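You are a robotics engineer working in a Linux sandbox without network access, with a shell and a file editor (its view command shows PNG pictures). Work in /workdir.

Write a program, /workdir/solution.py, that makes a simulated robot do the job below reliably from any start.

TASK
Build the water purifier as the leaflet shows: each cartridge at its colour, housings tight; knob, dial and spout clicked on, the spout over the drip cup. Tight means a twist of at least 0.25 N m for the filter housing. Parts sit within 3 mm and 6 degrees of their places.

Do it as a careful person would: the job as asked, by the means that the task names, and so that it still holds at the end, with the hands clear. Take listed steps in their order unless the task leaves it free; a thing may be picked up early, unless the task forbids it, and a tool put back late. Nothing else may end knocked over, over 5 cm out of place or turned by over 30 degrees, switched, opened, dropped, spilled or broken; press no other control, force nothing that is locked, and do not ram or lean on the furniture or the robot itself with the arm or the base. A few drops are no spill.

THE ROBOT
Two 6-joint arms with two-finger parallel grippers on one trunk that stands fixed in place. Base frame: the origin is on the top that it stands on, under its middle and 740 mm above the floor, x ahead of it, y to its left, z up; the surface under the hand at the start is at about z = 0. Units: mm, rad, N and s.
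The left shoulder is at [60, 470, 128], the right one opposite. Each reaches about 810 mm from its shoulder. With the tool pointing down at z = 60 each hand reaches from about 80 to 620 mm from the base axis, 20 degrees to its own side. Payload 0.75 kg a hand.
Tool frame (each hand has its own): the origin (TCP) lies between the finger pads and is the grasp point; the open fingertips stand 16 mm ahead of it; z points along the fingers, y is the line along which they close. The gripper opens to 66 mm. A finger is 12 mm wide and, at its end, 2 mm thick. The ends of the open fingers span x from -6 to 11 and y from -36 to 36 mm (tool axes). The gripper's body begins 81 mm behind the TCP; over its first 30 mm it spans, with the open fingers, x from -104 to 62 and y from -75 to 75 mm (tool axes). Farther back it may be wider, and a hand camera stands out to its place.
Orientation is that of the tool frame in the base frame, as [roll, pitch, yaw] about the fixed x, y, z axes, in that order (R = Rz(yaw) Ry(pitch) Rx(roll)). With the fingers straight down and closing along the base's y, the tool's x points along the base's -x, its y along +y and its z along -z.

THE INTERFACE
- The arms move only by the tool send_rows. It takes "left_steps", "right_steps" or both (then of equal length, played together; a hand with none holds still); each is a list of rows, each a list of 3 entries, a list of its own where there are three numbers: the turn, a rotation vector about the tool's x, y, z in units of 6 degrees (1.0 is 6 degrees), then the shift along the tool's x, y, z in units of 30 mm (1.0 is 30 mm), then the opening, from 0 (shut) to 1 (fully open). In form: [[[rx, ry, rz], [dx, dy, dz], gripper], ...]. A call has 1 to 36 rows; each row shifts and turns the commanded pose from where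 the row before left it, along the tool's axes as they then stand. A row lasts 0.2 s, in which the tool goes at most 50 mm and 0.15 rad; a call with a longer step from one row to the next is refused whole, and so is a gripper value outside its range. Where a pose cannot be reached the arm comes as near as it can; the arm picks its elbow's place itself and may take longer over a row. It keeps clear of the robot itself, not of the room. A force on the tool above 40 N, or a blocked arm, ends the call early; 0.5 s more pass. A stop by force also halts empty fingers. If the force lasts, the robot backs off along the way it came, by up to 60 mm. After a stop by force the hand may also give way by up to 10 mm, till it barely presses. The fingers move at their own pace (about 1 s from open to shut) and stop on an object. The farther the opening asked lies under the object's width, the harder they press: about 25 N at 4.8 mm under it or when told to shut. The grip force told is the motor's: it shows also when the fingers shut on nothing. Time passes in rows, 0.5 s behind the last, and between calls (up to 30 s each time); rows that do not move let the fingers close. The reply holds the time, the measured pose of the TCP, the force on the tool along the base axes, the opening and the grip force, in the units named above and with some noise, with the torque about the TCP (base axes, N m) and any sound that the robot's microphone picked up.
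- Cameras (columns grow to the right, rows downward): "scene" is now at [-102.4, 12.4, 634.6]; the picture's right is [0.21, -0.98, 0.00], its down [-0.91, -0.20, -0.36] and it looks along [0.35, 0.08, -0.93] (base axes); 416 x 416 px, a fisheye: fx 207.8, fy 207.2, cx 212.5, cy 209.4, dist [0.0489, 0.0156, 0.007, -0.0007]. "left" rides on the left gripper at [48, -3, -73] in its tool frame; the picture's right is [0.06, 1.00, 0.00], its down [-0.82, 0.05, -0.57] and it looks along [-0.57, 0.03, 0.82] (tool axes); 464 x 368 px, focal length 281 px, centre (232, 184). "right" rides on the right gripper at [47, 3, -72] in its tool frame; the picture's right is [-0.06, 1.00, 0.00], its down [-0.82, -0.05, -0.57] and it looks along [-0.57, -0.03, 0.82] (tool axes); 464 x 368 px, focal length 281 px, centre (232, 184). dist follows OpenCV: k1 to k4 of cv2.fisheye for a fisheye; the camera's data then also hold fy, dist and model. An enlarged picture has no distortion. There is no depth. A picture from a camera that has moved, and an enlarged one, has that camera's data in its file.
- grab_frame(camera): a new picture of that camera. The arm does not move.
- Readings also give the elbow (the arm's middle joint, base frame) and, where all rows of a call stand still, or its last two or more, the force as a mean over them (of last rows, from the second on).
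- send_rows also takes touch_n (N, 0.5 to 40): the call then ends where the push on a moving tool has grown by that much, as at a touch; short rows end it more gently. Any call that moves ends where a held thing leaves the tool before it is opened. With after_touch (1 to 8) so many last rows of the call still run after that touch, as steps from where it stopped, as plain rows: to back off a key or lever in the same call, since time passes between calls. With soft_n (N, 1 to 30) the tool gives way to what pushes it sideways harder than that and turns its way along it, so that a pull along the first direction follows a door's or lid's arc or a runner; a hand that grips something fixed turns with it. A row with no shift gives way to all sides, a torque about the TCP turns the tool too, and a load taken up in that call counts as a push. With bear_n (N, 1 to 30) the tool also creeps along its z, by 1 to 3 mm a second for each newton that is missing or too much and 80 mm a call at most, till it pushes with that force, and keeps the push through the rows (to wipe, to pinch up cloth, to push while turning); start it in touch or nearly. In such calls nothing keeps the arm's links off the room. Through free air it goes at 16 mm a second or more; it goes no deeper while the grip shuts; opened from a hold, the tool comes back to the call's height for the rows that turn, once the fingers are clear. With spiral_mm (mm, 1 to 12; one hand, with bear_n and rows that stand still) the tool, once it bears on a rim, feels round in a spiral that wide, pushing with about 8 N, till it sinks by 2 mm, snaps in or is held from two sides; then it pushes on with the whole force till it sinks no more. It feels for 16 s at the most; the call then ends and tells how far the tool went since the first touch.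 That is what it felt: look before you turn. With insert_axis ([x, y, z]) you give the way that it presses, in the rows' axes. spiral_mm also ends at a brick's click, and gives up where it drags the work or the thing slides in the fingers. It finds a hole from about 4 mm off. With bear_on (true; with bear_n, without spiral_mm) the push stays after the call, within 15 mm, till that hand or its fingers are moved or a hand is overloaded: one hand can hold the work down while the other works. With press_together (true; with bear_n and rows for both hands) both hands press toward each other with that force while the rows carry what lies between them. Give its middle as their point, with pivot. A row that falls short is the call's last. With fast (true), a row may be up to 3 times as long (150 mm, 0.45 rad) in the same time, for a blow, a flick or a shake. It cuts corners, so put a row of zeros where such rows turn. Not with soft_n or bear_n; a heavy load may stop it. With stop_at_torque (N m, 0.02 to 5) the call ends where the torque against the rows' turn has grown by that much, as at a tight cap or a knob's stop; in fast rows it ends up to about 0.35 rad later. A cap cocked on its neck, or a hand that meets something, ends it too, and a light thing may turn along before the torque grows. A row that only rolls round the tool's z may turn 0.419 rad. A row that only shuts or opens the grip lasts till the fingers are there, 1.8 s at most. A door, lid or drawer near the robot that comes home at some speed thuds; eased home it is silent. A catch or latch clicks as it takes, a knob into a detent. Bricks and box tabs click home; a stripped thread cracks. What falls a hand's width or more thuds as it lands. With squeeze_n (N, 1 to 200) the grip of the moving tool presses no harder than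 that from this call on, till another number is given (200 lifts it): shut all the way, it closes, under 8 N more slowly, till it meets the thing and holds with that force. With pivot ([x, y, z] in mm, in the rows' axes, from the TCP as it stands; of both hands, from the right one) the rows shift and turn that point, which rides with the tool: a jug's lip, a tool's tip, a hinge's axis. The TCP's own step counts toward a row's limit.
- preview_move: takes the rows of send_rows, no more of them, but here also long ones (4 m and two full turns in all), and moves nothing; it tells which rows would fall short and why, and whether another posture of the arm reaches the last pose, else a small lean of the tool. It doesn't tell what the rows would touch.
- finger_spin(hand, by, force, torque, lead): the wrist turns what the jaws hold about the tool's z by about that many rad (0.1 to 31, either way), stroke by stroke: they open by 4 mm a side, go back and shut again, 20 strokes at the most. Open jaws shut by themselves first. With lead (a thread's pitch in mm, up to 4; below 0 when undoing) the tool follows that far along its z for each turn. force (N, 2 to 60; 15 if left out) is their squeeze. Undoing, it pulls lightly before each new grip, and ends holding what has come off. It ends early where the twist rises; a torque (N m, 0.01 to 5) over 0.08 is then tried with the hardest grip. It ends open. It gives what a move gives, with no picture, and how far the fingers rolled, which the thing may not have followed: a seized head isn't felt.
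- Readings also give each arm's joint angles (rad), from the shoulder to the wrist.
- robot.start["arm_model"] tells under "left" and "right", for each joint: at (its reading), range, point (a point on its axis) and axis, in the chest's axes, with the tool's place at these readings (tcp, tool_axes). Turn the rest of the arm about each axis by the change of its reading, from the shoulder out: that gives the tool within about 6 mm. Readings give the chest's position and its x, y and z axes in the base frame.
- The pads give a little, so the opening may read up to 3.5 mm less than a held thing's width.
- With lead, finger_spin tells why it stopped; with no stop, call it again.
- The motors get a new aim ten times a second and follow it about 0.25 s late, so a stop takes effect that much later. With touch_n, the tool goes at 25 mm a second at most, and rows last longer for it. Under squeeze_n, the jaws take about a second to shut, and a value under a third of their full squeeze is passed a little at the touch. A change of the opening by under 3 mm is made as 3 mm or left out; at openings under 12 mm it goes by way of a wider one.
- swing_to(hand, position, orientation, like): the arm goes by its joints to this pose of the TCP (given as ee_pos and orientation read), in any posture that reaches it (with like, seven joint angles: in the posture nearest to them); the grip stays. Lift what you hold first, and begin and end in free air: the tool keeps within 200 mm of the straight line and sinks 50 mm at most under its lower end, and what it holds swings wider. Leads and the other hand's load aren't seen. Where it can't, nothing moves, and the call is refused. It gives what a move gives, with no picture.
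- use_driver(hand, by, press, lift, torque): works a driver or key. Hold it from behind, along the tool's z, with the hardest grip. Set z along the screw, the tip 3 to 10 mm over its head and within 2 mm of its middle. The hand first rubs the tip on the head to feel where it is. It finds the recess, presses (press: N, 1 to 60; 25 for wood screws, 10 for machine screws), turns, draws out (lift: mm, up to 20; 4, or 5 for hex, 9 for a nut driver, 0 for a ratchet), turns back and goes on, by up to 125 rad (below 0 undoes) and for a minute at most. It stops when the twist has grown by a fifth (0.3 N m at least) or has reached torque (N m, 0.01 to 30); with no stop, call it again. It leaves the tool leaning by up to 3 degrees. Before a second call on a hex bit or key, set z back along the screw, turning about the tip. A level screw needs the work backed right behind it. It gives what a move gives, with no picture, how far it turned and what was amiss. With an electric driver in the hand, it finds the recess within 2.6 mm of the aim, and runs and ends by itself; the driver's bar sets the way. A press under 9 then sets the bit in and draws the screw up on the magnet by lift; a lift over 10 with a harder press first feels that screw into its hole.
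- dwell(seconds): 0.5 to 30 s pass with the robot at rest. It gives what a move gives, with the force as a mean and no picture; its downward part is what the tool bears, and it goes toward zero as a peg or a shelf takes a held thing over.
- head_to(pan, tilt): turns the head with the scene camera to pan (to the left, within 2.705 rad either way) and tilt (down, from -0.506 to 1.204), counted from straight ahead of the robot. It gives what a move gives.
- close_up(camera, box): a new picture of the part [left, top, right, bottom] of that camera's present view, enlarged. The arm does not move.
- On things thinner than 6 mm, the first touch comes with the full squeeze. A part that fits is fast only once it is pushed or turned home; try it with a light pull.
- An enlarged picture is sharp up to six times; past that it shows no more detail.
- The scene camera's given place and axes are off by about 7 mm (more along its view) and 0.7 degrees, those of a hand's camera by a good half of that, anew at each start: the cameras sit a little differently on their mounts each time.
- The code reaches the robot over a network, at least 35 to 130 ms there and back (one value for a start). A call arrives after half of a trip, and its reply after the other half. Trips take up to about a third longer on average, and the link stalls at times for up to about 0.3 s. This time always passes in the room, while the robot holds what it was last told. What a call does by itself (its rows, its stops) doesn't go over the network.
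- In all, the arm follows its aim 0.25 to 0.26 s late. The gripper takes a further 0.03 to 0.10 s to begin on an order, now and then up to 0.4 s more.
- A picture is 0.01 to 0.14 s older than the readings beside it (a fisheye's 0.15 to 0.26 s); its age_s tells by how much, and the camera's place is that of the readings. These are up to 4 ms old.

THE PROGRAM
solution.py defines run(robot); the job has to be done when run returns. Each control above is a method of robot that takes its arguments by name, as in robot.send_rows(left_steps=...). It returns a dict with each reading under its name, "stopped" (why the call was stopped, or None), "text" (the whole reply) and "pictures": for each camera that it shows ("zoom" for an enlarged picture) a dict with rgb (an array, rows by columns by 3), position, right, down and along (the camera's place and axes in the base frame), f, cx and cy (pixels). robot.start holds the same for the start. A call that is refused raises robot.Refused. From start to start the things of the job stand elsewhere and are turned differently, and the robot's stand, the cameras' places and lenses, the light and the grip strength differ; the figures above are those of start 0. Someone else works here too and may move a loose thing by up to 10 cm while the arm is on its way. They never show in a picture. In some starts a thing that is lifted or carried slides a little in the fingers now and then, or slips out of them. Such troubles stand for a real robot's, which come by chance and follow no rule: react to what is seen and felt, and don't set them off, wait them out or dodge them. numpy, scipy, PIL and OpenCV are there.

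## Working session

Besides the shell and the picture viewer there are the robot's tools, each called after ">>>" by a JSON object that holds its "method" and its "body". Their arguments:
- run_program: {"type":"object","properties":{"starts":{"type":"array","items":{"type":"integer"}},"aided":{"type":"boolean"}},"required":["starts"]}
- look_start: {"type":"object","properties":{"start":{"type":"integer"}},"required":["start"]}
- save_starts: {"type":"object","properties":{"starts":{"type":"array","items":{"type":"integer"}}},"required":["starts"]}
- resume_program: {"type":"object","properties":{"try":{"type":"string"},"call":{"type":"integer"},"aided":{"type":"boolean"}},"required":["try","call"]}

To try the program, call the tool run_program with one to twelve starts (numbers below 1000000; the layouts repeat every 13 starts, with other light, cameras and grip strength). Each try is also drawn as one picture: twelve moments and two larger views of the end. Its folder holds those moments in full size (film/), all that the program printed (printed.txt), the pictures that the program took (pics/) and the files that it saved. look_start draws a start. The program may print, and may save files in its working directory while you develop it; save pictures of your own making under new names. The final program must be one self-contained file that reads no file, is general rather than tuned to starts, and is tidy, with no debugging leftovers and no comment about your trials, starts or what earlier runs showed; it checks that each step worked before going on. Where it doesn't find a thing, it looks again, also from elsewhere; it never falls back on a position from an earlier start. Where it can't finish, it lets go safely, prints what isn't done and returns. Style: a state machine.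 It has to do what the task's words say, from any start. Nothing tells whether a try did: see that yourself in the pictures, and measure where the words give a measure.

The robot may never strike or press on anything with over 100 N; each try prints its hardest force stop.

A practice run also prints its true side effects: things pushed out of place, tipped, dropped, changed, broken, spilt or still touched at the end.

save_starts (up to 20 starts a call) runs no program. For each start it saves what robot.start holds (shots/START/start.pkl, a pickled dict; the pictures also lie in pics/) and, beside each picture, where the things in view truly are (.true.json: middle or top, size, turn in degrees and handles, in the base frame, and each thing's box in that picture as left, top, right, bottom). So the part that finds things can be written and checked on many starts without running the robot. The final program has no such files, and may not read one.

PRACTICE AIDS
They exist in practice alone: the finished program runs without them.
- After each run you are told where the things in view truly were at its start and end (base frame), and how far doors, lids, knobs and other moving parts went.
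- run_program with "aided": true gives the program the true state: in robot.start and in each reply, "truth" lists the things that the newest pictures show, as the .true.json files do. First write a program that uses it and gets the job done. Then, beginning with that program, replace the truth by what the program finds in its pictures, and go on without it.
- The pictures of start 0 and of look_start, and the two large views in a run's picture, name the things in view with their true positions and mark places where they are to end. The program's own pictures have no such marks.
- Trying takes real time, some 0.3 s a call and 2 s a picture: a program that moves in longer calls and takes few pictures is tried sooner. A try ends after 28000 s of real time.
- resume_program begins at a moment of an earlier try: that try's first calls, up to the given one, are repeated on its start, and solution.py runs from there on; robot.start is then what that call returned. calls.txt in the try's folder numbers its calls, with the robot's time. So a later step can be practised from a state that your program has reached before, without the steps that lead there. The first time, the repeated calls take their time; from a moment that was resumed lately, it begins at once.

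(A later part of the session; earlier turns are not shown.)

>>> {"method": "run_program", "body": {"starts": [6000,6002,6005,6007,6010,5000,5001,5002,5003], "aided": true}}

```text
start 6000: the program ran to its end; ended at 1114 s after 632 calls; force stops 0; side effects: none; picture: runs/051_start6000/film.png
truly, at the start (base frame, mm): purifier base middle [266.0, 8.0, 28.0], turned -170.0 degrees; sealing ring middle [353.0, 317.0, 17.0], turned -81.0 degrees; sediment cartridge middle [373.0, -270.0, 48.0], turned -103.0 degrees; sealing ring middle [338.0, 406.0, 17.0], turned -81.0 degrees; carbon cartridge middle [311.0, -445.0, 48.0], turned 77.0 degrees; sealing ring middle [324.0, 495.0, 17.0], turned -81.0 degrees; membrane cartridge middle [475.0, -229.0, 48.0], turned -67.0 degrees; spout collar middle [225.0, 378.0, 5.0], turned 157.0 degrees; drip cup middle [196.0, -198.0, 11.0], turned -99.0 degrees; drip grille middle [485.0, 167.0, 5.0], turned -178.0 degrees; filter housing middle [502.0, -117.0, 29.0], turned -102.0 degrees; filter housing middle [623.0, -239.0, 29.0], turned -51.0 degrees; filter housing middle [463.0, -360.0, 57.0], turned -124.0 degrees; swan-neck spout middle [316.0, -147.0, 73.0], turned -109.0 degrees; flow knob middle [215.0, -303.0, 10.0], turned -153.0 degrees; month dial middle [199.0, -410.0, 7.0], turned -120.0 degrees
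truly, at the end (base frame, mm): purifier base middle [266.0, 8.0, 28.0], turned -170.0 degrees; sealing ring middle [353.0, 317.0, 17.0], turned -81.0 degrees; sediment cartridge middle [373.0, -270.0, 48.0], turned -103.0 degrees; sealing ring middle [338.0, 406.0, 17.0], turned -81.0 degrees; carbon cartridge middle [311.0, -445.0, 48.0], turned 77.0 degrees; sealing ring middle [324.0, 495.0, 17.0], turned -81.0 degrees; membrane cartridge middle [475.0, -229.0, 48.0], turned -67.0 degrees; spout collar middle [225.0, 378.0, 5.0], turned 157.0 degrees; drip cup middle [183.0, -202.0, 27.0], turned 45.0 degrees; drip grille middle [485.0, 167.0, 5.0], turned -178.0 degrees; filter housing middle [502.0, -117.0, 29.0], turned -102.0 degrees; filter housing middle [623.0, -239.0, 29.0], turned -51.0 degrees; filter housing middle [463.0, -360.0, 57.0], turned -124.0 degrees; swan-neck spout middle [316.0, -147.0, 73.0], turned -109.0 degrees; flow knob middle [210.0, 43.0, 39.0], turned -121.0 degrees; month dial middle [371.0, 72.0, 36.0], turned -103.0 degrees
setback: the flow knob has slid in the fingers
setback: the right arm was stopped: stopped in row 9 (right hand): the force on the tool changed by as much as was asked; the commanded pose now lies on the row's line, as far along as the tool got
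setback: the drip cup is not where it was
setback: the drip cup is not where it was
setback: the drip cup is not where it was
setback: the drip cup is not where it was
not done: drip cup, drip grille, spout collar, spout

start 6002: the program ran to its end; ended at 1658 s after 884 calls; force stops 0; side effects: none; picture: runs/051_start6002/film.png
truly, at the start (base frame, mm): purifier base middle [327.0, -36.0, 28.0], turned 3.0 degrees; sealing ring middle [423.0, 181.0, 17.0], turned -95.0 degrees; sediment cartridge middle [316.0, -404.0, 48.0], turned -72.0 degrees; sealing ring middle [432.0, 271.0, 17.0], turned -95.0 degrees; carbon cartridge middle [255.0, -433.0, 48.0], turned -88.0 degrees; sealing ring middle [440.0, 360.0, 17.0], turned -95.0 degrees; membrane cartridge middle [317.0, -299.0, 48.0], turned 81.0 degrees; spout collar middle [310.0, 142.0, 5.0], turned 127.0 degrees; drip cup middle [235.0, -280.0, 11.0], turned -179.0 degrees; drip grille middle [223.0, 337.0, 5.0], turned -138.0 degrees; filter housing middle [346.0, -172.0, 57.0], turned -97.0 degrees; filter housing middle [421.0, -318.0, 29.0], turned -98.0 degrees; filter housing middle [405.0, -482.0, 29.0], turned -176.0 degrees; swan-neck spout middle [229.0, -182.0, 73.0], turned -103.0 degrees; flow knob middle [513.0, -340.0, 10.0], turned -134.0 degrees; month dial middle [136.0, -244.0, 7.0], turned -30.0 degrees
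truly, at the end (base frame, mm): purifier base middle [327.0, -36.0, 28.0], turned 3.0 degrees; sealing ring middle [423.0, 181.0, 17.0], turned -95.0 degrees; sediment cartridge middle [316.0, -404.0, 48.0], turned -72.0 degrees; sealing ring middle [432.0, 271.0, 17.0], turned -95.0 degrees; carbon cartridge middle [255.0, -433.0, 48.0], turned -88.0 degrees; sealing ring middle [440.0, 360.0, 17.0], turned -95.0 degrees; membrane cartridge middle [317.0, -299.0, 48.0], turned 81.0 degrees; spout collar middle [310.0, 142.0, 5.0], turned 127.0 degrees; drip cup middle [467.0, -175.0, 27.0], turned -135.0 degrees; drip grille middle [223.0, 337.0, 5.0], turned -138.0 degrees; filter housing middle [346.0, -172.0, 57.0], turned -97.0 degrees; filter housing middle [421.0, -318.0, 29.0], turned -98.0 degrees; filter housing middle [405.0, -482.0, 29.0], turned -176.0 degrees; swan-neck spout middle [229.0, -182.0, 73.0], turned -103.0 degrees; flow knob middle [378.0, -77.0, 39.0], turned -119.0 degrees; month dial middle [215.0, -86.0, 36.0], turned -176.0 degrees
setback: the month dial is not where it was
setback: the right arm was stopped: stopped in row 7 (right hand): the held thing left the tool; the commanded pose is now the measured one
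setback: the month dial is not where it was
setback: the drip cup is not to be seen
setback: the drip cup is not to be seen
setback: the drip cup is not to be seen
setback: the drip cup is not to be seen
setback: the drip cup is not to be seen
setback: the drip cup is not to be seen
setback: the drip cup is not to be seen
setback: the drip cup is not to be seen
setback: the drip cup is not to be seen
setback: the drip cup is not to be seen
setback: the drip cup is not to be seen
setback: the drip cup is not to be seen
not done: drip cup, drip grille, spout collar, spout

start 6005: the program did not end by itself; ended at 12 s after 15 calls; force stops 0; side effects: none; picture: runs/051_start6005/film.png
truly, at the start (base frame, mm): purifier base middle [424.0, -43.0, 28.0], turned 98.0 degrees; sealing ring middle [274.0, 148.0, 17.0], turned -87.0 degrees; sediment cartridge middle [298.0, -483.0, 48.0], turned -101.0 degrees; sealing ring middle [269.0, 238.0, 17.0], turned -87.0 degrees; carbon cartridge middle [311.0, -578.0, 48.0], turned -4.0 degrees; sealing ring middle [264.0, 328.0, 17.0], turned -87.0 degrees; membrane cartridge middle [314.0, -375.0, 48.0], turned 105.0 degrees; spout collar middle [180.0, 143.0, 5.0], turned 23.0 degrees; drip cup middle [164.0, -221.0, 11.0], turned 129.0 degrees; drip grille middle [357.0, 350.0, 5.0], turned 14.0 degrees; filter housing middle [475.0, -280.0, 29.0], turned -10.0 degrees; filter housing middle [427.0, -392.0, 57.0], turned -115.0 degrees; filter housing middle [573.0, -452.0, 29.0], turned -19.0 degrees; swan-neck spout middle [326.0, -274.0, 73.0], turned -90.0 degrees; flow knob middle [282.0, -130.0, 10.0], turned 156.0 degrees; month dial middle [394.0, -515.0, 7.0], turned 173.0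 degrees
truly, at the end (base frame, mm): purifier base middle [424.0, -43.0, 28.0], turned 98.0 degrees; sealing ring middle [274.0, 148.0, 17.0], turned -87.0 degrees; sediment cartridge middle [298.0, -483.0, 48.0], turned -101.0 degrees; sealing ring middle [269.0, 238.0, 17.0], turned -87.0 degrees; carbon cartridge middle [311.0, -578.0, 48.0], turned -4.0 degrees; sealing ring middle [264.0, 328.0, 17.0], turned -87.0 degrees; membrane cartridge middle [314.0, -375.0, 48.0], turned 105.0 degrees; spout collar middle [180.0, 143.0, 5.0], turned 23.0 degrees; drip cup middle [164.0, -221.0, 11.0], turned 129.0 degrees; drip grille middle [357.0, 350.0, 5.0], turned 14.0 degrees; filter housing middle [475.0, -280.0, 29.0], turned -10.0 degrees; filter housing middle [427.0, -392.0, 57.0], turned -115.0 degrees; filter housing middle [573.0, -452.0, 29.0], turned -19.0 degrees; swan-neck spout middle [326.0, -274.0, 73.0], turned -90.0 degrees; flow knob middle [282.0, -130.0, 10.0], turned 156.0 degrees; month dial middle [394.0, -515.0, 7.0], turned 173.0 degrees

start 6007: the program ran to its end; ended at 1487 s after 789 calls; force stops 0; side effects: none; picture: runs/051_start6007/film.png
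truly, at the start (base frame, mm): purifier base middle [243.0, -9.0, 28.0], turned 87.0 degrees; sealing ring middle [394.0, 170.0, 17.0], turned -93.0 degrees; sediment cartridge middle [324.0, -387.0, 48.0], turned -77.0 degrees; sealing ring middle [399.0, 260.0, 17.0], turned -93.0 degrees; carbon cartridge middle [311.0, -448.0, 48.0], turned -93.0 degrees; sealing ring middle [405.0, 350.0, 17.0], turned -93.0 degrees; membrane cartridge middle [344.0, -317.0, 48.0], turned 93.0 degrees; spout collar middle [487.0, -50.0, 5.0], turned 112.0 degrees; drip cup middle [196.0, -439.0, 11.0], turned 104.0 degrees; drip grille middle [504.0, 209.0, 5.0], turned -167.0 degrees; filter housing middle [457.0, -195.0, 29.0], turned 67.0 degrees; filter housing middle [453.0, -311.0, 29.0], turned 4.0 degrees; filter housing middle [415.0, -480.0, 29.0], turned 157.0 degrees; swan-neck spout middle [291.0, -237.0, 73.0], turned -80.0 degrees; flow knob middle [476.0, -382.0, 10.0], turned 127.0 degrees; month dial middle [126.0, -290.0, 7.0], turned 80.0 degrees
truly, at the end (base frame, mm): purifier base middle [243.0, -9.0, 28.0], turned 87.0 degrees; sealing ring middle [394.0, 170.0, 17.0], turned -93.0 degrees; sediment cartridge middle [324.0, -387.0, 48.0], turned -77.0 degrees; sealing ring middle [399.0, 260.0, 17.0], turned -93.0 degrees; carbon cartridge middle [311.0, -448.0, 48.0], turned -93.0 degrees; sealing ring middle [405.0, 350.0, 17.0], turned -93.0 degrees; membrane cartridge middle [344.0, -317.0, 48.0], turned 93.0 degrees; spout collar middle [487.0, -50.0, 5.0], turned 112.0 degrees; drip cup middle [419.0, 40.0, 27.0], turned -176.0 degrees; drip grille middle [504.0, 209.0, 5.0], turned -167.0 degrees; filter housing middle [457.0, -195.0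, 29.0], turned 67.0 degrees; filter housing middle [453.0, -311.0, 29.0], turned 4.0 degrees; filter housing middle [415.0, -480.0, 29.0], turned 157.0 degrees; swan-neck spout middle [291.0, -237.0, 73.0], turned -80.0 degrees; flow knob middle [290.0, 38.0, 39.0], turned 113.0 degrees; month dial middle [282.0, -126.0, 36.0], turned -83.0 degrees
setback: the left arm was stopped: stopped in row 3 (left hand): the force on the tool changed by as much as was asked; the commanded pose now lies on the row's line, as far along as the tool got
setback: the left arm was stopped: stopped in row 3 (left hand): the force on the tool changed by as much as was asked; the commanded pose now lies on the row's line, as far along as the tool got
setback: the drip cup is not where it was
setback: the drip cup is not where it was
setback: the drip cup is not to be seen
setback: the drip cup is not to be seen
setback: the drip cup is not to be seen
setback: the drip cup is not where it was
setback: the drip cup is not where it was
setback: the drip cup is not where it was
setback: the drip cup is not where it was
setback: the drip cup is not where it was
setback: the drip cup is not where it was
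not done: drip cup, drip grille, spout collar, spout

start 6010: the program did not end by itself; ended at 13 s after 15 calls; force stops 0; side effects: none; picture: runs/051_start6010/film.png
truly, at the start (base frame, mm): purifier base middle [368.0, -38.0, 28.0], turned -89.0 degrees; sealing ring middle [353.0, 227.0, 17.0], turned -79.0 degrees; sediment cartridge middle [333.0, -438.0, 48.0], turned -56.0 degrees; sealing ring middle [336.0, 315.0, 17.0], turned -79.0 degrees; carbon cartridge middle [370.0, -507.0, 48.0], turned -167.0 degrees; sealing ring middle [319.0, 404.0, 17.0], turned -79.0 degrees; membrane cartridge middle [347.0, -369.0, 48.0], turned -92.0 degrees; spout collar middle [227.0, 102.0, 5.0], turned 127.0 degrees; drip cup middle [171.0, -83.0, 11.0], turned 148.0 degrees; drip grille middle [448.0, 306.0, 5.0], turned 99.0 degrees; filter housing middle [582.0, -209.0, 29.0], turned -19.0 degrees; filter housing middle [448.0, -290.0, 29.0], turned -119.0 degrees; filter housing middle [478.0, -428.0, 57.0], turned -86.0 degrees; swan-neck spout middle [270.0, -289.0, 73.0], turned -93.0 degrees; flow knob middle [243.0, -137.0, 10.0], turned 95.0 degrees; month dial middle [134.0, -207.0, 7.0], turned 164.0 degrees
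truly, at the end (base frame, mm): purifier base middle [368.0, -38.0, 28.0], turned -89.0 degrees; sealing ring middle [353.0, 227.0, 17.0], turned -79.0 degrees; sediment cartridge middle [333.0, -438.0, 48.0], turned -56.0 degrees; sealing ring middle [336.0, 315.0, 17.0], turned -79.0 degrees; carbon cartridge middle [370.0, -507.0, 48.0], turned -167.0 degrees; sealing ring middle [319.0, 404.0, 17.0], turned -79.0 degrees; membrane cartridge middle [347.0, -369.0, 48.0], turned -92.0 degrees; spout collar middle [227.0, 102.0, 5.0], turned 127.0 degrees; drip cup middle [171.0, -83.0, 11.0], turned 148.0 degrees; drip grille middle [448.0, 306.0, 5.0], turned 99.0 degrees; filter housing middle [582.0, -209.0, 29.0], turned -19.0 degrees; filter housing middle [448.0, -290.0, 29.0], turned -119.0 degrees; filter housing middle [478.0, -428.0, 57.0], turned -86.0 degrees; swan-neck spout middle [270.0, -289.0, 73.0], turned -93.0 degrees; flow knob middle [243.0, -137.0, 10.0], turned 95.0 degrees; month dial middle [134.0, -207.0, 7.0], turned 164.0 degrees

start 5000: the program ran to its end; ended at 637 s after 336 calls; force stops 0; side effects: none; picture: runs/051_start5000/film.png
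truly, at the start (base frame, mm): purifier base middle [265.0, 42.0, 28.0], turned -179.0 degrees; sealing ring middle [303.0, 270.0, 17.0], turned -61.0 degrees; sediment cartridge middle [181.0, -259.0, 48.0], turned -74.0 degrees; sealing ring middle [259.0, 348.0, 17.0], turned -61.0 degrees; carbon cartridge middle [310.0, -446.0, 48.0], turned 37.0 degrees; sealing ring middle [215.0, 427.0, 17.0], turned -61.0 degrees; membrane cartridge middle [257.0, -288.0, 48.0], turned -115.0 degrees; spout collar middle [217.0, 168.0, 5.0], turned -49.0 degrees; drip cup middle [215.0, -374.0, 11.0], turned 154.0 degrees; drip grille middle [396.0, 353.0, 5.0], turned -85.0 degrees; filter housing middle [383.0, -158.0, 29.0], turned -57.0 degrees; filter housing middle [429.0, -303.0, 29.0], turned 160.0 degrees; filter housing middle [444.0, -401.0, 57.0], turned -96.0 degrees; swan-neck spout middle [251.0, -159.0, 73.0], turned -117.0 degrees; flow knob middle [281.0, -84.0, 10.0], turned 46.0 degrees; month dial middle [127.0, -136.0, 7.0], turned 40.0 degrees
truly, at the end (base frame, mm): purifier base middle [265.0, 42.0, 28.0], turned -179.0 degrees; sealing ring middle [381.0, 9.0, 29.0], turned -76.0 degrees; sediment cartridge middle [3.0, -88.0, 20.0], turned -64.0 degrees; sealing ring middle [297.0, 8.0, 29.0], turned -129.0 degrees; carbon cartridge middle [310.0, -446.0, 48.0], turned 37.0 degrees; sealing ring middle [213.0, 8.0, 29.0], turned -73.0 degrees; membrane cartridge middle [257.0, -288.0, 48.0], turned -115.0 degrees; spout collar middle [217.0, 168.0, 5.0], turned -49.0 degrees; drip cup middle [215.0, -374.0, 11.0], turned 154.0 degrees; drip grille middle [396.0, 353.0, 5.0], turned -85.0 degrees; filter housing middle [383.0, -158.0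, 29.0], turned -57.0 degrees; filter housing middle [429.0, -303.0, 29.0], turned 160.0 degrees; filter housing middle [444.0, -401.0, 57.0], turned -96.0 degrees; swan-neck spout middle [251.0, -159.0, 73.0], turned -117.0 degrees; flow knob middle [281.0, -84.0, 10.0], turned 46.0 degrees; month dial middle [127.0, -136.0, 7.0], turned 40.0 degrees
setback: the left arm was stopped: the held thing left the tool
setback: the left arm was stopped: the held thing left the tool
setback: the left arm was stopped: stopped in row 3 (left hand): the held thing left the tool; the commanded pose is now the measured one
setback: the right arm was stopped: the held thing left the tool
setback: the sediment cartridge is not where it was
setback: no hand can bring the sediment cartridge to its place
setback: no hand can bring the sediment cartridge to its place
setback: the sediment cartridge is not where it was
setback: the sediment cartridge is not where it was
not done: sediment cartridge, carbon cartridge, membrane cartridge, filter housing 2, filter housing 1, filter housing 3, month dial, flow knob, drip cup, drip grille, spout collar, spout

start 5001: the program did not end by itself; ended at 12 s after 15 calls; force stops 0; side effects: none; picture: runs/051_start5001/film.png
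truly, at the start (base frame, mm): purifier base middle [327.0, -36.0, 28.0], turned 3.0 degrees; sealing ring middle [423.0, 181.0, 17.0], turned -95.0 degrees; sediment cartridge middle [316.0, -404.0, 48.0], turned -72.0 degrees; sealing ring middle [432.0, 271.0, 17.0], turned -95.0 degrees; carbon cartridge middle [255.0, -433.0, 48.0], turned -88.0 degrees; sealing ring middle [440.0, 360.0, 17.0], turned -95.0 degrees; membrane cartridge middle [317.0, -299.0, 48.0], turned 81.0 degrees; spout collar middle [310.0, 142.0, 5.0], turned 127.0 degrees; drip cup middle [235.0, -280.0, 11.0], turned -179.0 degrees; drip grille middle [223.0, 337.0, 5.0], turned -138.0 degrees; filter housing middle [346.0, -172.0, 57.0], turned -97.0 degrees; filter housing middle [421.0, -318.0, 29.0], turned -98.0 degrees; filter housing middle [405.0, -482.0, 29.0], turned -176.0 degrees; swan-neck spout middle [229.0, -182.0, 73.0], turned -103.0 degrees; flow knob middle [513.0, -340.0, 10.0], turned -134.0 degrees; month dial middle [136.0, -244.0, 7.0], turned -30.0 degrees
truly, at the end (base frame, mm): purifier base middle [327.0, -36.0, 28.0], turned 3.0 degrees; sealing ring middle [423.0, 181.0, 17.0], turned -95.0 degrees; sediment cartridge middle [316.0, -404.0, 48.0], turned -72.0 degrees; sealing ring middle [432.0, 271.0, 17.0], turned -95.0 degrees; carbon cartridge middle [255.0, -433.0, 48.0], turned -88.0 degrees; sealing ring middle [440.0, 360.0, 17.0], turned -95.0 degrees; membrane cartridge middle [317.0, -299.0, 48.0], turned 81.0 degrees; spout collar middle [310.0, 142.0, 5.0], turned 127.0 degrees; drip cup middle [235.0, -280.0, 11.0], turned -179.0 degrees; drip grille middle [223.0, 337.0, 5.0], turned -138.0 degrees; filter housing middle [346.0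, -172.0, 57.0], turned -97.0 degrees; filter housing middle [421.0, -318.0, 29.0], turned -98.0 degrees; filter housing middle [405.0, -482.0, 29.0], turned -176.0 degrees; swan-neck spout middle [229.0, -182.0, 73.0], turned -103.0 degrees; flow knob middle [513.0, -340.0, 10.0], turned -134.0 degrees; month dial middle [136.0, -244.0, 7.0], turned -30.0 degrees

start 5002: the program did not end by itself; ended at 13 s after 15 calls; force stops 0; side effects: none; picture: runs/051_start5002/film.png
truly, at the start (base frame, mm): purifier base middle [305.0, 68.0, 28.0], turned -3.0 degrees; sealing ring middle [462.0, 265.0, 17.0], turned -77.0 degrees; sediment cartridge middle [375.0, -313.0, 48.0], turned -88.0 degrees; sealing ring middle [442.0, 353.0, 17.0], turned -77.0 degrees; carbon cartridge middle [326.0, -443.0, 48.0], turned -117.0 degrees; sealing ring middle [422.0, 441.0, 17.0], turned -77.0 degrees; membrane cartridge middle [371.0, -222.0, 48.0], turned 86.0 degrees; spout collar middle [253.0, 446.0, 5.0], turned -11.0 degrees; drip cup middle [203.0, -216.0, 11.0], turned -138.0 degrees; drip grille middle [299.0, 204.0, 5.0], turned 65.0 degrees; filter housing middle [500.0, -178.0, 29.0], turned 170.0 degrees; filter housing middle [488.0, -312.0, 29.0], turned -92.0 degrees; filter housing middle [496.0, -487.0, 29.0], turned -178.0 degrees; swan-neck spout middle [363.0, -109.0, 73.0], turned -97.0 degrees; flow knob middle [314.0, -228.0, 10.0], turned 9.0 degrees; month dial middle [68.0, -322.0, 7.0], turned -11.0 degrees
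truly, at the end (base frame, mm): purifier base middle [305.0, 68.0, 28.0], turned -3.0 degrees; sealing ring middle [462.0, 265.0, 17.0], turned -77.0 degrees; sediment cartridge middle [375.0, -313.0, 48.0], turned -88.0 degrees; sealing ring middle [442.0, 353.0, 17.0], turned -77.0 degrees; carbon cartridge middle [326.0, -443.0, 48.0], turned -117.0 degrees; sealing ring middle [422.0, 441.0, 17.0], turned -77.0 degrees; membrane cartridge middle [371.0, -222.0, 48.0], turned 86.0 degrees; spout collar middle [253.0, 446.0, 5.0], turned -11.0 degrees; drip cup middle [203.0, -216.0, 11.0], turned -138.0 degrees; drip grille middle [299.0, 204.0, 5.0], turned 65.0 degrees; filter housing middle [500.0, -178.0, 29.0], turned 170.0 degrees; filter housing middle [488.0, -312.0, 29.0], turned -92.0 degrees; filter housing middle [496.0, -487.0, 29.0], turned -178.0 degrees; swan-neck spout middle [363.0, -109.0, 73.0], turned -97.0 degrees; flow knob middle [314.0, -228.0, 10.0], turned 9.0 degrees; month dial middle [68.0, -322.0, 7.0], turned -11.0 degrees

start 5003: the program did not end by itself; ended at 13 s after 15 calls; force stops 0; side effects: none; picture: runs/051_start5003/film.png
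truly, at the start (base frame, mm): purifier base middle [357.0, -3.0, 28.0], turned -100.0 degrees; sealing ring middle [373.0, 223.0, 17.0], turned -86.0 degrees; sediment cartridge middle [171.0, -320.0, 48.0], turned -119.0 degrees; sealing ring middle [366.0, 313.0, 17.0], turned -86.0 degrees; carbon cartridge middle [195.0, -393.0, 48.0], turned 96.0 degrees; sealing ring middle [359.0, 402.0, 17.0], turned -86.0 degrees; membrane cartridge middle [297.0, -301.0, 48.0], turned 77.0 degrees; spout collar middle [203.0, 188.0, 5.0], turned -73.0 degrees; drip cup middle [251.0, -479.0, 11.0], turned 59.0 degrees; drip grille middle [277.0, 401.0, 5.0], turned 119.0 degrees; filter housing middle [462.0, -251.0, 29.0], turned 178.0 degrees; filter housing middle [370.0, -317.0, 29.0], turned 87.0 degrees; filter housing middle [480.0, -406.0, 29.0], turned 159.0 degrees; swan-neck spout middle [260.0, -231.0, 73.0], turned -89.0 degrees; flow knob middle [131.0, -218.0, 10.0], turned -12.0 degrees; month dial middle [143.0, -122.0, 7.0], turned -100.0 degrees
truly, at the end (base frame, mm): purifier base middle [357.0, -3.0, 28.0], turned -100.0 degrees; sealing ring middle [373.0, 223.0, 17.0], turned -86.0 degrees; sediment cartridge middle [171.0, -320.0, 48.0], turned -119.0 degrees; sealing ring middle [366.0, 313.0, 17.0], turned -86.0 degrees; carbon cartridge middle [195.0, -393.0, 48.0], turned 96.0 degrees; sealing ring middle [359.0, 402.0, 17.0], turned -86.0 degrees; membrane cartridge middle [297.0, -301.0, 48.0], turned 77.0 degrees; spout collar middle [203.0, 188.0, 5.0], turned -73.0 degrees; drip cup middle [251.0, -479.0, 11.0], turned 59.0 degrees; drip grille middle [277.0, 401.0, 5.0], turned 119.0 degrees; filter housing middle [462.0, -251.0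, 29.0], turned 178.0 degrees; filter housing middle [370.0, -317.0, 29.0], turned 87.0 degrees; filter housing middle [480.0, -406.0, 29.0], turned 159.0 degrees; swan-neck spout middle [260.0, -231.0, 73.0], turned -89.0 degrees; flow knob middle [131.0, -218.0, 10.0], turned -12.0 degrees; month dial middle [143.0, -122.0, 7.0], turned -100.0 degrees
```

```bash
cd /workdir; ls runs | tail -12; for d in runs/051_start6005 runs/051_start5001; do echo == $d; tail -5 $d/printed.txt; tail -5 $d/log.txt | cut -c1-200; tail -3 $d/calls.txt | cut -c1-200; done; free -m
```

```text
050_start4005
050_start4006
050_start4007
051_start5000
051_start5001
051_start5002
051_start5003
051_start6000
051_start6002
051_start6005
051_start6007
051_start6010
== runs/051_start6005
   search spout 0.42 0.30 [ 357.   -284.58   12.34] [-0.06  0.02  1.  ] 0.47 0.96
   search spout 0.42 0.31 [ 362.49 -279.41   12.23] [-0.06  0.    1.  ] 0.47 0.96
   search spout 0.42 0.55 [ 356.46 -283.     12.32] [-0.06  0.    1.  ] 0.69 0.97
   search spout 0.42 0.39 [ 355.91 -283.24   12.18] [-0.06  0.03  1.  ] 0.58 0.96
   search spout 0.42 0.31 [ 357.86 -283.79   12.27] [-0.06 -0.01  1.  ] 0.51 0.97
13 12.0 s close_up
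14 12.2 s close_up
15 12.3 s close_up
== runs/051_start5001
   search spout 0.42 0.45 [ 257.92 -191.78   11.76] [-0.06  0.02  1.  ] 0.56 0.98
   search spout 0.42 0.31 [ 258.63 -187.22   11.72] [-0.06  0.01  1.  ] 0.44 0.96
   search spout 0.42 0.31 [ 263.04 -191.07   11.76] [-0.05  0.04  1.  ] 0.41 0.98
   search spout 0.42 0.37 [ 266.84 -185.21   11.79] [-0.06  0.01  1.  ] 0.49 0.97
   search spout 0.42 0.41 [ 252.42 -201.37   11.74] [-0.06  0.03  1.  ] 0.50 0.97
13 11.8 s close_up
14 11.9 s close_up
15 12.1 s close_up
               total        used        free      shared  buff/cache   available
Mem:            3984         408        2677          13        1158        3576
Swap:              0           0           0
```

```bash
cd /workdir/dev; wc -l src/*; cat src/65_scan.py
```

```text
   153 src/10_geometry.py
   374 src/20_shapes.py
   228 src/30_vision.py
   339 src/40_arm.py
   178 src/50_planning.py
   263 src/55_bench.py
   173 src/60_survey.py
   244 src/65_scan.py
   803 src/80_job.py
  2755 total
# ---------------------------------------------------------- finding things

# The scores that are needed to believe that a part lies in some way.
USUAL, ON_STUB, FALLEN, LEANING = 0.42, 0.5, 0.55, 0.6


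def tones(view):
    """Per pixel: how much lighter and how much bluer it is than the bare table around it."""
    small = np.log(cv2.resize(view.rgb, None, fx=1 / 8, fy=1 / 8, interpolation=cv2.INTER_AREA).clip(4))
    shown = cv2.resize(view.free, small.shape[1::-1], interpolation=cv2.INTER_AREA)[..., None]
    table = np.median(small[shown[..., 0] > 0.9], axis=0)
    for reach, width in ((30, 0.2), (16, 0.1), (9, 0.06), (6, 0.05)):
        off = small - table
        unlike = (off ** 2 + 8 * (off - off.mean(2, keepdims=True)) ** 2).mean(2, keepdims=True)
        weight = shown * np.exp(-unlike / width ** 2)
        table = table + blurred(weight * off, reach) / (blurred(weight, reach)[..., None] + 0.01)
    tone = np.log(blurred(view.rgb, 1.0).clip(4)) - cv2.resize(table, view.rgb.shape[1::-1])
    return np.dstack([tone.mean(2), tone[..., 2] - tone[..., 0]]).astype(np.float32)


def changes(view, before):
    """Where a picture differs from an earlier one from the same place, or where that one showed nothing."""
    step = np.log(blurred(view.rgb, 1.0).clip(4) / blurred(before.rgb, 1.0).clip(4))
    step = np.abs(step - np.median(step[::5, ::5], axis=(0, 1))).max(2)
    return cv2.dilate(((blurred(step, 1.5) > 0.07) | (before.free < 1)).astype(np.float32), np.ones((5, 5)))


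def postures(shape):
    """The ways in which a shape rests on a level top over the origin: as it is laid out, and after a fall."""
    if shape is SPOUT:
        return [], [turned(lying(shape), 6)]
    upright, inverted, sideways = np.eye(4)[None], flipped(shape)[None], turned(lying(shape), 7.5)
    return {RING: ([upright], []), CARTRIDGE: ([upright], [sideways[:24]]),
            HOUSING: ([sideways, upright], [inverted])}.get(shape, ([upright], [inverted, sideways]))


def tumbles(shape):
    """The ways in which a shape may lean on something, a little over the origin."""
    if shape is SPOUT:
        tilts = rotation(np.c_[grid((-0.2, 0, 0.2), (-0.3, 0, 0.3)), np.zeros(9)])
        axes = turned(pose_of(tilts[:, None] @ lying(shape)[:, :3, :3]).reshape(-1, 4, 4), 9)[:, :3, :3]
    else:
        count = int(shape.size ** 2 / 11)
        slopes = np.arccos(np.linspace(0.99, {RING: 0.3, CARTRIDGE: 0}.get(shape, -0.9), count))
        axes = turn(2, np.arange(count) * 2.4) @ turn(1, slopes)
    return pose_of(axes, UP * 15 - axes @ shape.centre)


def settled(bench, shape, pose):
    """The pose nearest to this one in which a shape rests on a level top."""
    ways, middle = np.concatenate(sum(postures(shape), [])), carry(pose, shape.centre)[:2]
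    if shape in (RING, CARTRIDGE):
        ways = np.concatenate([ways, ways @ flipped(shape)])
    likeness = (ways * pose)[:, :3, 2 * shape.round:3].sum((1, 2))
    return shifted(ways[likeness.argmax()], np.r_[middle, bench.floor(middle[None])])


def distinct(shape, poses):
    """Of the poses near the first one, those that are unlike all before them."""
    kept = []
    for pose in poses:
        gaps = [(np.linalg.norm(carry(pose, shape.centre) - carry(other, shape.centre)),
                 pose[:3, 2] @ other[:3, 2]) for other in kept]
        if not gaps or gaps[0][0] < 50 and all(gap > 8 or parallel < 0.97 for gap, parallel in gaps):
            kept.append(pose)
    return kept


class Scan:
    """A picture of the table in which the things of the job are looked for."""
    spots = grid(np.arange(20, 700, 2.5), np.arange(-620, 621, 2.5))

    def __init__(self, view, bench, before=None):
        self.view, self.bench = view, bench
        self.changed = None if before is None else changes(view, before)
        self.tones = tones(view)
        self.places = np.c_[self.spots, bench.floor(self.spots)]
        self.telling = np.ones_like(view.free)  # how much a pixel's colour tells of a loose thing
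        for label in BASE.labels[1:]:
            corners = view.project(carry(bench.base, label + grid((-34, 34), (-9, 9), [0])))[0]
            cv2.fillConvexPoly(self.telling, cv2.convexHull(corners.clip(-2e4, 2e4).astype(np.int32)), 0.45)
        self.telling *= view.free

    def coloured(self, colour, known=()):
        """The pixels of a colour, but for those that the known parts account for."""
        low, high = zip(*colour)
        mask = (cv2.inRange(self.tones, low, high) > 0) * self.telling
        for part in known:
            shape = part.kind.shape
            for pixel, depth in zip(*self.view.project(carry(part.pose, shape.samples))):
                radius = int(shape.size / 13 * self.view.f / max(depth, 50) + 0.5)
                cv2.circle(mask, pixel.clip(-2e4, 2e4).astype(int).tolist(), radius, 0, -1)
        return mask

    def seen(self, points, solids):
        """Which of the points the picture shows."""
        seen = self.view.shows(points)
        for solid in solids:
            seen &= ~solid.hides(points, self.view.eye, 0.0)
        return seen

    def judge(self, shape, mask, pose, others, tilt=0.004):
        """Fits a shape near a pose. Returns how well it matches (at most 1) and the fit."""
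        fit = fit_shape([self.view], shape, pose, [tilt, tilt, 0.08, 5, 5, 0.5], 4, others)
        samples = carry(fit.pose, shape.samples)
        seen = self.seen(samples, others)
        if not seen.any() or min(clearance(samples, others), samples[:, 2].min()) < -4:
            return 0.0, fit
        share = look_up(mask, self.view.project(samples[seen])[0]).mean()
        return fit.found * min(share / 0.75, 1) * min(fit.visible / 0.7, 1) ** 0.5, fit

    def search(self, shape, mask, ways, others, places, free=False):
        """Matches of a shape in one of the given ways at one of the places. If it is free, it
        may be nearer or farther, and lean on whatever is there."""
        near = blurred(mask, 0.7 * shape.radius * self.view.f / self.view.eye[2])
        centres = places + UP * carry(ways[0], shape.centre)[2]
        keep = look_up(near, self.view.project(centres)[0]) > 0.06
        if places is self.places:
            keep[keep] = clearance(centres[keep, None], others) > 0
        poses = []
        for way, some in product(ways, np.array_split(places[keep], keep.sum() // 5000 + 1)):
            pixels = self.view.project(some[:, None] + carry(way, shape.samples[::2]))[0]
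            poses.append(shifted(way, some[look_up(mask, pixels).mean(1) > 0.4 + 0.15 * free]).astype(np.float32))
        guesses = best_poses(self.view, shape, np.concatenate(poses), 1.5 if len(ways) == 1 else 2.0, 12 + 12 * free, 6)
        if free:
            guesses = [self.rested(shape, pose, others) for pose in guesses]
            guesses = [pose for pose in guesses if clearance(carry(pose, surface_points(shape, 24)), others) < 7]
        return [self.judge(shape, mask, pose, others, 0.08 if free else 0.004) for pose in guesses]

    def rested(self, shape, pose, others):
        """The pose moved along the line of sight till the shape meets something."""
        poses = shifted(pose, span(75, 1.5)[:, None] * unit(carry(pose, shape.centre) - self.view.eye))
        points = spread_over(poses, surface_points(shape, 24))
        return poses[np.argmax(np.minimum(clearance(points, others), points[..., 2].min(-1)) < -0.5)]

    def find_leaflet(self):
        """The leaflet as a leaning card and the stand behind it, by its lower edge."""
        bright = cv2.morphologyEx(self.coloured(PALE), cv2.MORPH_OPEN, np.ones((3, 3))).astype(np.uint8)
        outline = self.view.project(carry(self.bench.base, grid((-166, 166), (-79, 79), (0, DECK))))[0]
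        cv2.fillConvexPoly(bright, cv2.convexHull(outline.astype(np.int32)), 0)
        _, labels, stats, _ = cv2.connectedComponentsWithStats(bright)
        card = labels == 1 + np.argmax((stats[1:, cv2.CC_STAT_TOP] < 8) * stats[1:, cv2.CC_STAT_AREA])
        columns = np.flatnonzero(card.any(0))
        rays = self.view.rays(np.c_[columns, len(card) - card[::-1, columns].argmax(0)])
        edge = self.view.eye - rays * self.view.eye[2] / rays[:, 2:]
        slope = theilslopes(edge[:, 0], edge[:, 1])[0]
        offset = np.median(edge[:, 0] - slope * edge[:, 1])
        edge = edge[np.abs(edge[:, 0] - slope * edge[:, 1] - offset) < 6, 1]
        middle, half = (edge.min() + edge.max()) / 2, np.ptp(edge) / 2 + 5
        foot = pose_of(turn(2, -np.arctan(slope)), (offset + slope * middle, middle, 0))
        return [box((0, -half, -5), (150, half, 320)).placed(foot @ pose_of(turn(1, 30 * DEG)))]

    def find_base(self):
        """Follows the base if it has been shifted."""
        bench = self.bench
        for steps in (np.zeros((1, 6)), grid([0], [0], span(0.5, 0.025), span(120, 4), span(120, 4), [0])):
            for pose in best_poses(self.view, BASE, nudged(bench.base, steps), 2.5, 3, 10):
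                on_it = [solid.placed(pose @ inverse(bench.base))
                         for part in bench.parts if part.home for solid in part.solids]
                fit = fit_shape([self.view], BASE, pose, [0.002, 0.002, 0.03, 6, 6, 0.5], 6, on_it)
                if fit.visible < 0.04 and len(steps) == 1:
                    return
                if fit.found > 0.55 and fit.visible > 0.04:
                    say('head base %.2f %.2f' % (fit.found, fit.visible), step_between(bench.base, fit.pose) * (150, 150, 150, 1, 1, 1))  #dev
                    if np.linalg.norm(step_between(bench.base, fit.pose) * (150, 150, 150, 1, 1, 1)) > 2.5:
                        bench.move_base(level(fit.pose))
                    return
        raise Trouble("the base is not to be seen")

    def find_stand(self, shape):
        """Finds the rings' board or the spout's block, unless it is still where it was."""
        stands = self.bench.stands
        known = stands.pop(shape, None)
        others = self.bench.solids(*(part for part in self.bench.parts if not part.home))
        wood = self.coloured(WOOD)
        if known is None or self.judge(shape, wood, known, others)[0] < 0.25:
            places = self.places[::3] * (1, 1, 0)
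            matches = self.search(shape, wood, turned(np.eye(4), 4)[:45], others, places)
            score, fit = max(matches, key=lambda match: match[0], default=(0.0, None))
            known = fit.pose if score > 0.25 else known
        if known is not None:
            stands[shape] = known
        self.places = np.c_[self.spots, self.bench.floor(self.spots)]

    def still_there(self, part):
        """Whether a part lies where it is thought to, or may lie hidden there."""
        others = self.bench.solids(part)
        score, fit = self.judge(part.kind.shape, self.coloured(part.colour), part.pose, others)
        hidden = self.seen(carry(part.pose, part.kind.shape.samples), others).mean() < 0.5
        return hidden or score > 0.35 and np.linalg.norm(step_between(part.pose, fit.pose)[3:]) < 8

    def chances(self, part):
        """How a part may lie, the usual ways first: the score that is needed, the ways and the places."""
        shape, stands = part.kind.shape, self.bench.stands
        usual, fallen = postures(shape)
        yield from ((USUAL, ways, self.places) for ways in usual)
        if shape is SPOUT and PEG_BLOCK in stands:
            around = stands[PEG_BLOCK][:3, 3] + grid(span(24, 2), span(24, 2), [0])
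            yield USUAL, turned(pose_of(SPOUT_ON_PEG[:3, :3], UP * SPOUT_ON_PEG[2, 3]), 5), around
        if part.losses:
            seats = np.array([carry(self.bench.base, twin.seat[:3, 3]) for twin in self.bench.twins(part)])
            if shape is SPOUT:
                yield ON_STUB, np.vstack([turned(np.eye(4), 4), turned(shifted(SPOUT_LOOSE, 3 * UP), 4)]), seats
            else:
                yield USUAL, np.eye(4)[None], seats + UP * part.kind.drop * (shape is HOUSING)
        if part.losses or part.pose is None:
            yield from ((FALLEN, ways, self.places if shape.round else self.places * (1, 1, 0)) for ways in fallen)
        if part.losses:
            near = np.linalg.norm(self.spots - part.losses[0][:2, 3], axis=1) < (120 if self.changed is None else 400)
            yield LEANING, tumbles(shape), self.places[near][::1 if shape.round else 3]

    def find_part(self, part):
        """Looks for a part all over the picture. Poses that have been followed up in vain count less."""
        shape, others, matches = part.kind.shape, self.bench.solids(part), []
        known = [other for other in self.bench.parts if part.losses and other.pose is not None and other.is_like(part)]
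        for needed, ways, places in self.chances(part):
            moved = part.losses and self.changed is not None
            mask = self.coloured(MIRROR if part.colour is CHROME and (moved or needed == ON_STUB) else part.colour, known)
            if moved:
                mask *= self.changed
            for score, fit in self.search(shape, mask, ways, others, places, needed == LEANING):
                missed = sum(np.linalg.norm((fit.pose - pose)[:3, 2:] * (25, 1)) < 10 for pose in part.leads)
                merit = score - 0.8 * needed - 0.15 * missed
                score > 0.3 and say('   search', part.name, needed, '%.2f' % score, fit.pose[:3, 3], fit.pose[:3, 2], '%.2f %.2f' % (fit.found, fit.visible))  #dev
                if score > needed * (0.8 if moved else 1):
                    matches.append((merit, fit.pose))
        if matches:
            poses = [pose for _, pose in sorted(matches, key=lambda match: -match[0])]
            part.pose, part.rivals = poses[0], distinct(shape, poses)[1:10] * bool(part.losses)
            part.leads += (part.pose,) * bool(part.losses)

    def find_loose_things(self):
        """Checks the stands and the loose parts that are known, and looks for the others, the tall ones first."""
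        for shape in (RING_BOARD, PEG_BLOCK):
            self.find_stand(shape)
        loose = [part for part in self.bench.parts if not part.home]
        for part in loose:
            if part.pose is not None and not self.bench.entry(part, part.pose) and not self.still_there(part):
                part.pose = None
        for part in sorted(loose, key=lambda part: (part.kind is not FILTER, -part.kind.shape.size)):
            if part.pose is None:
                self.find_part(part)
```

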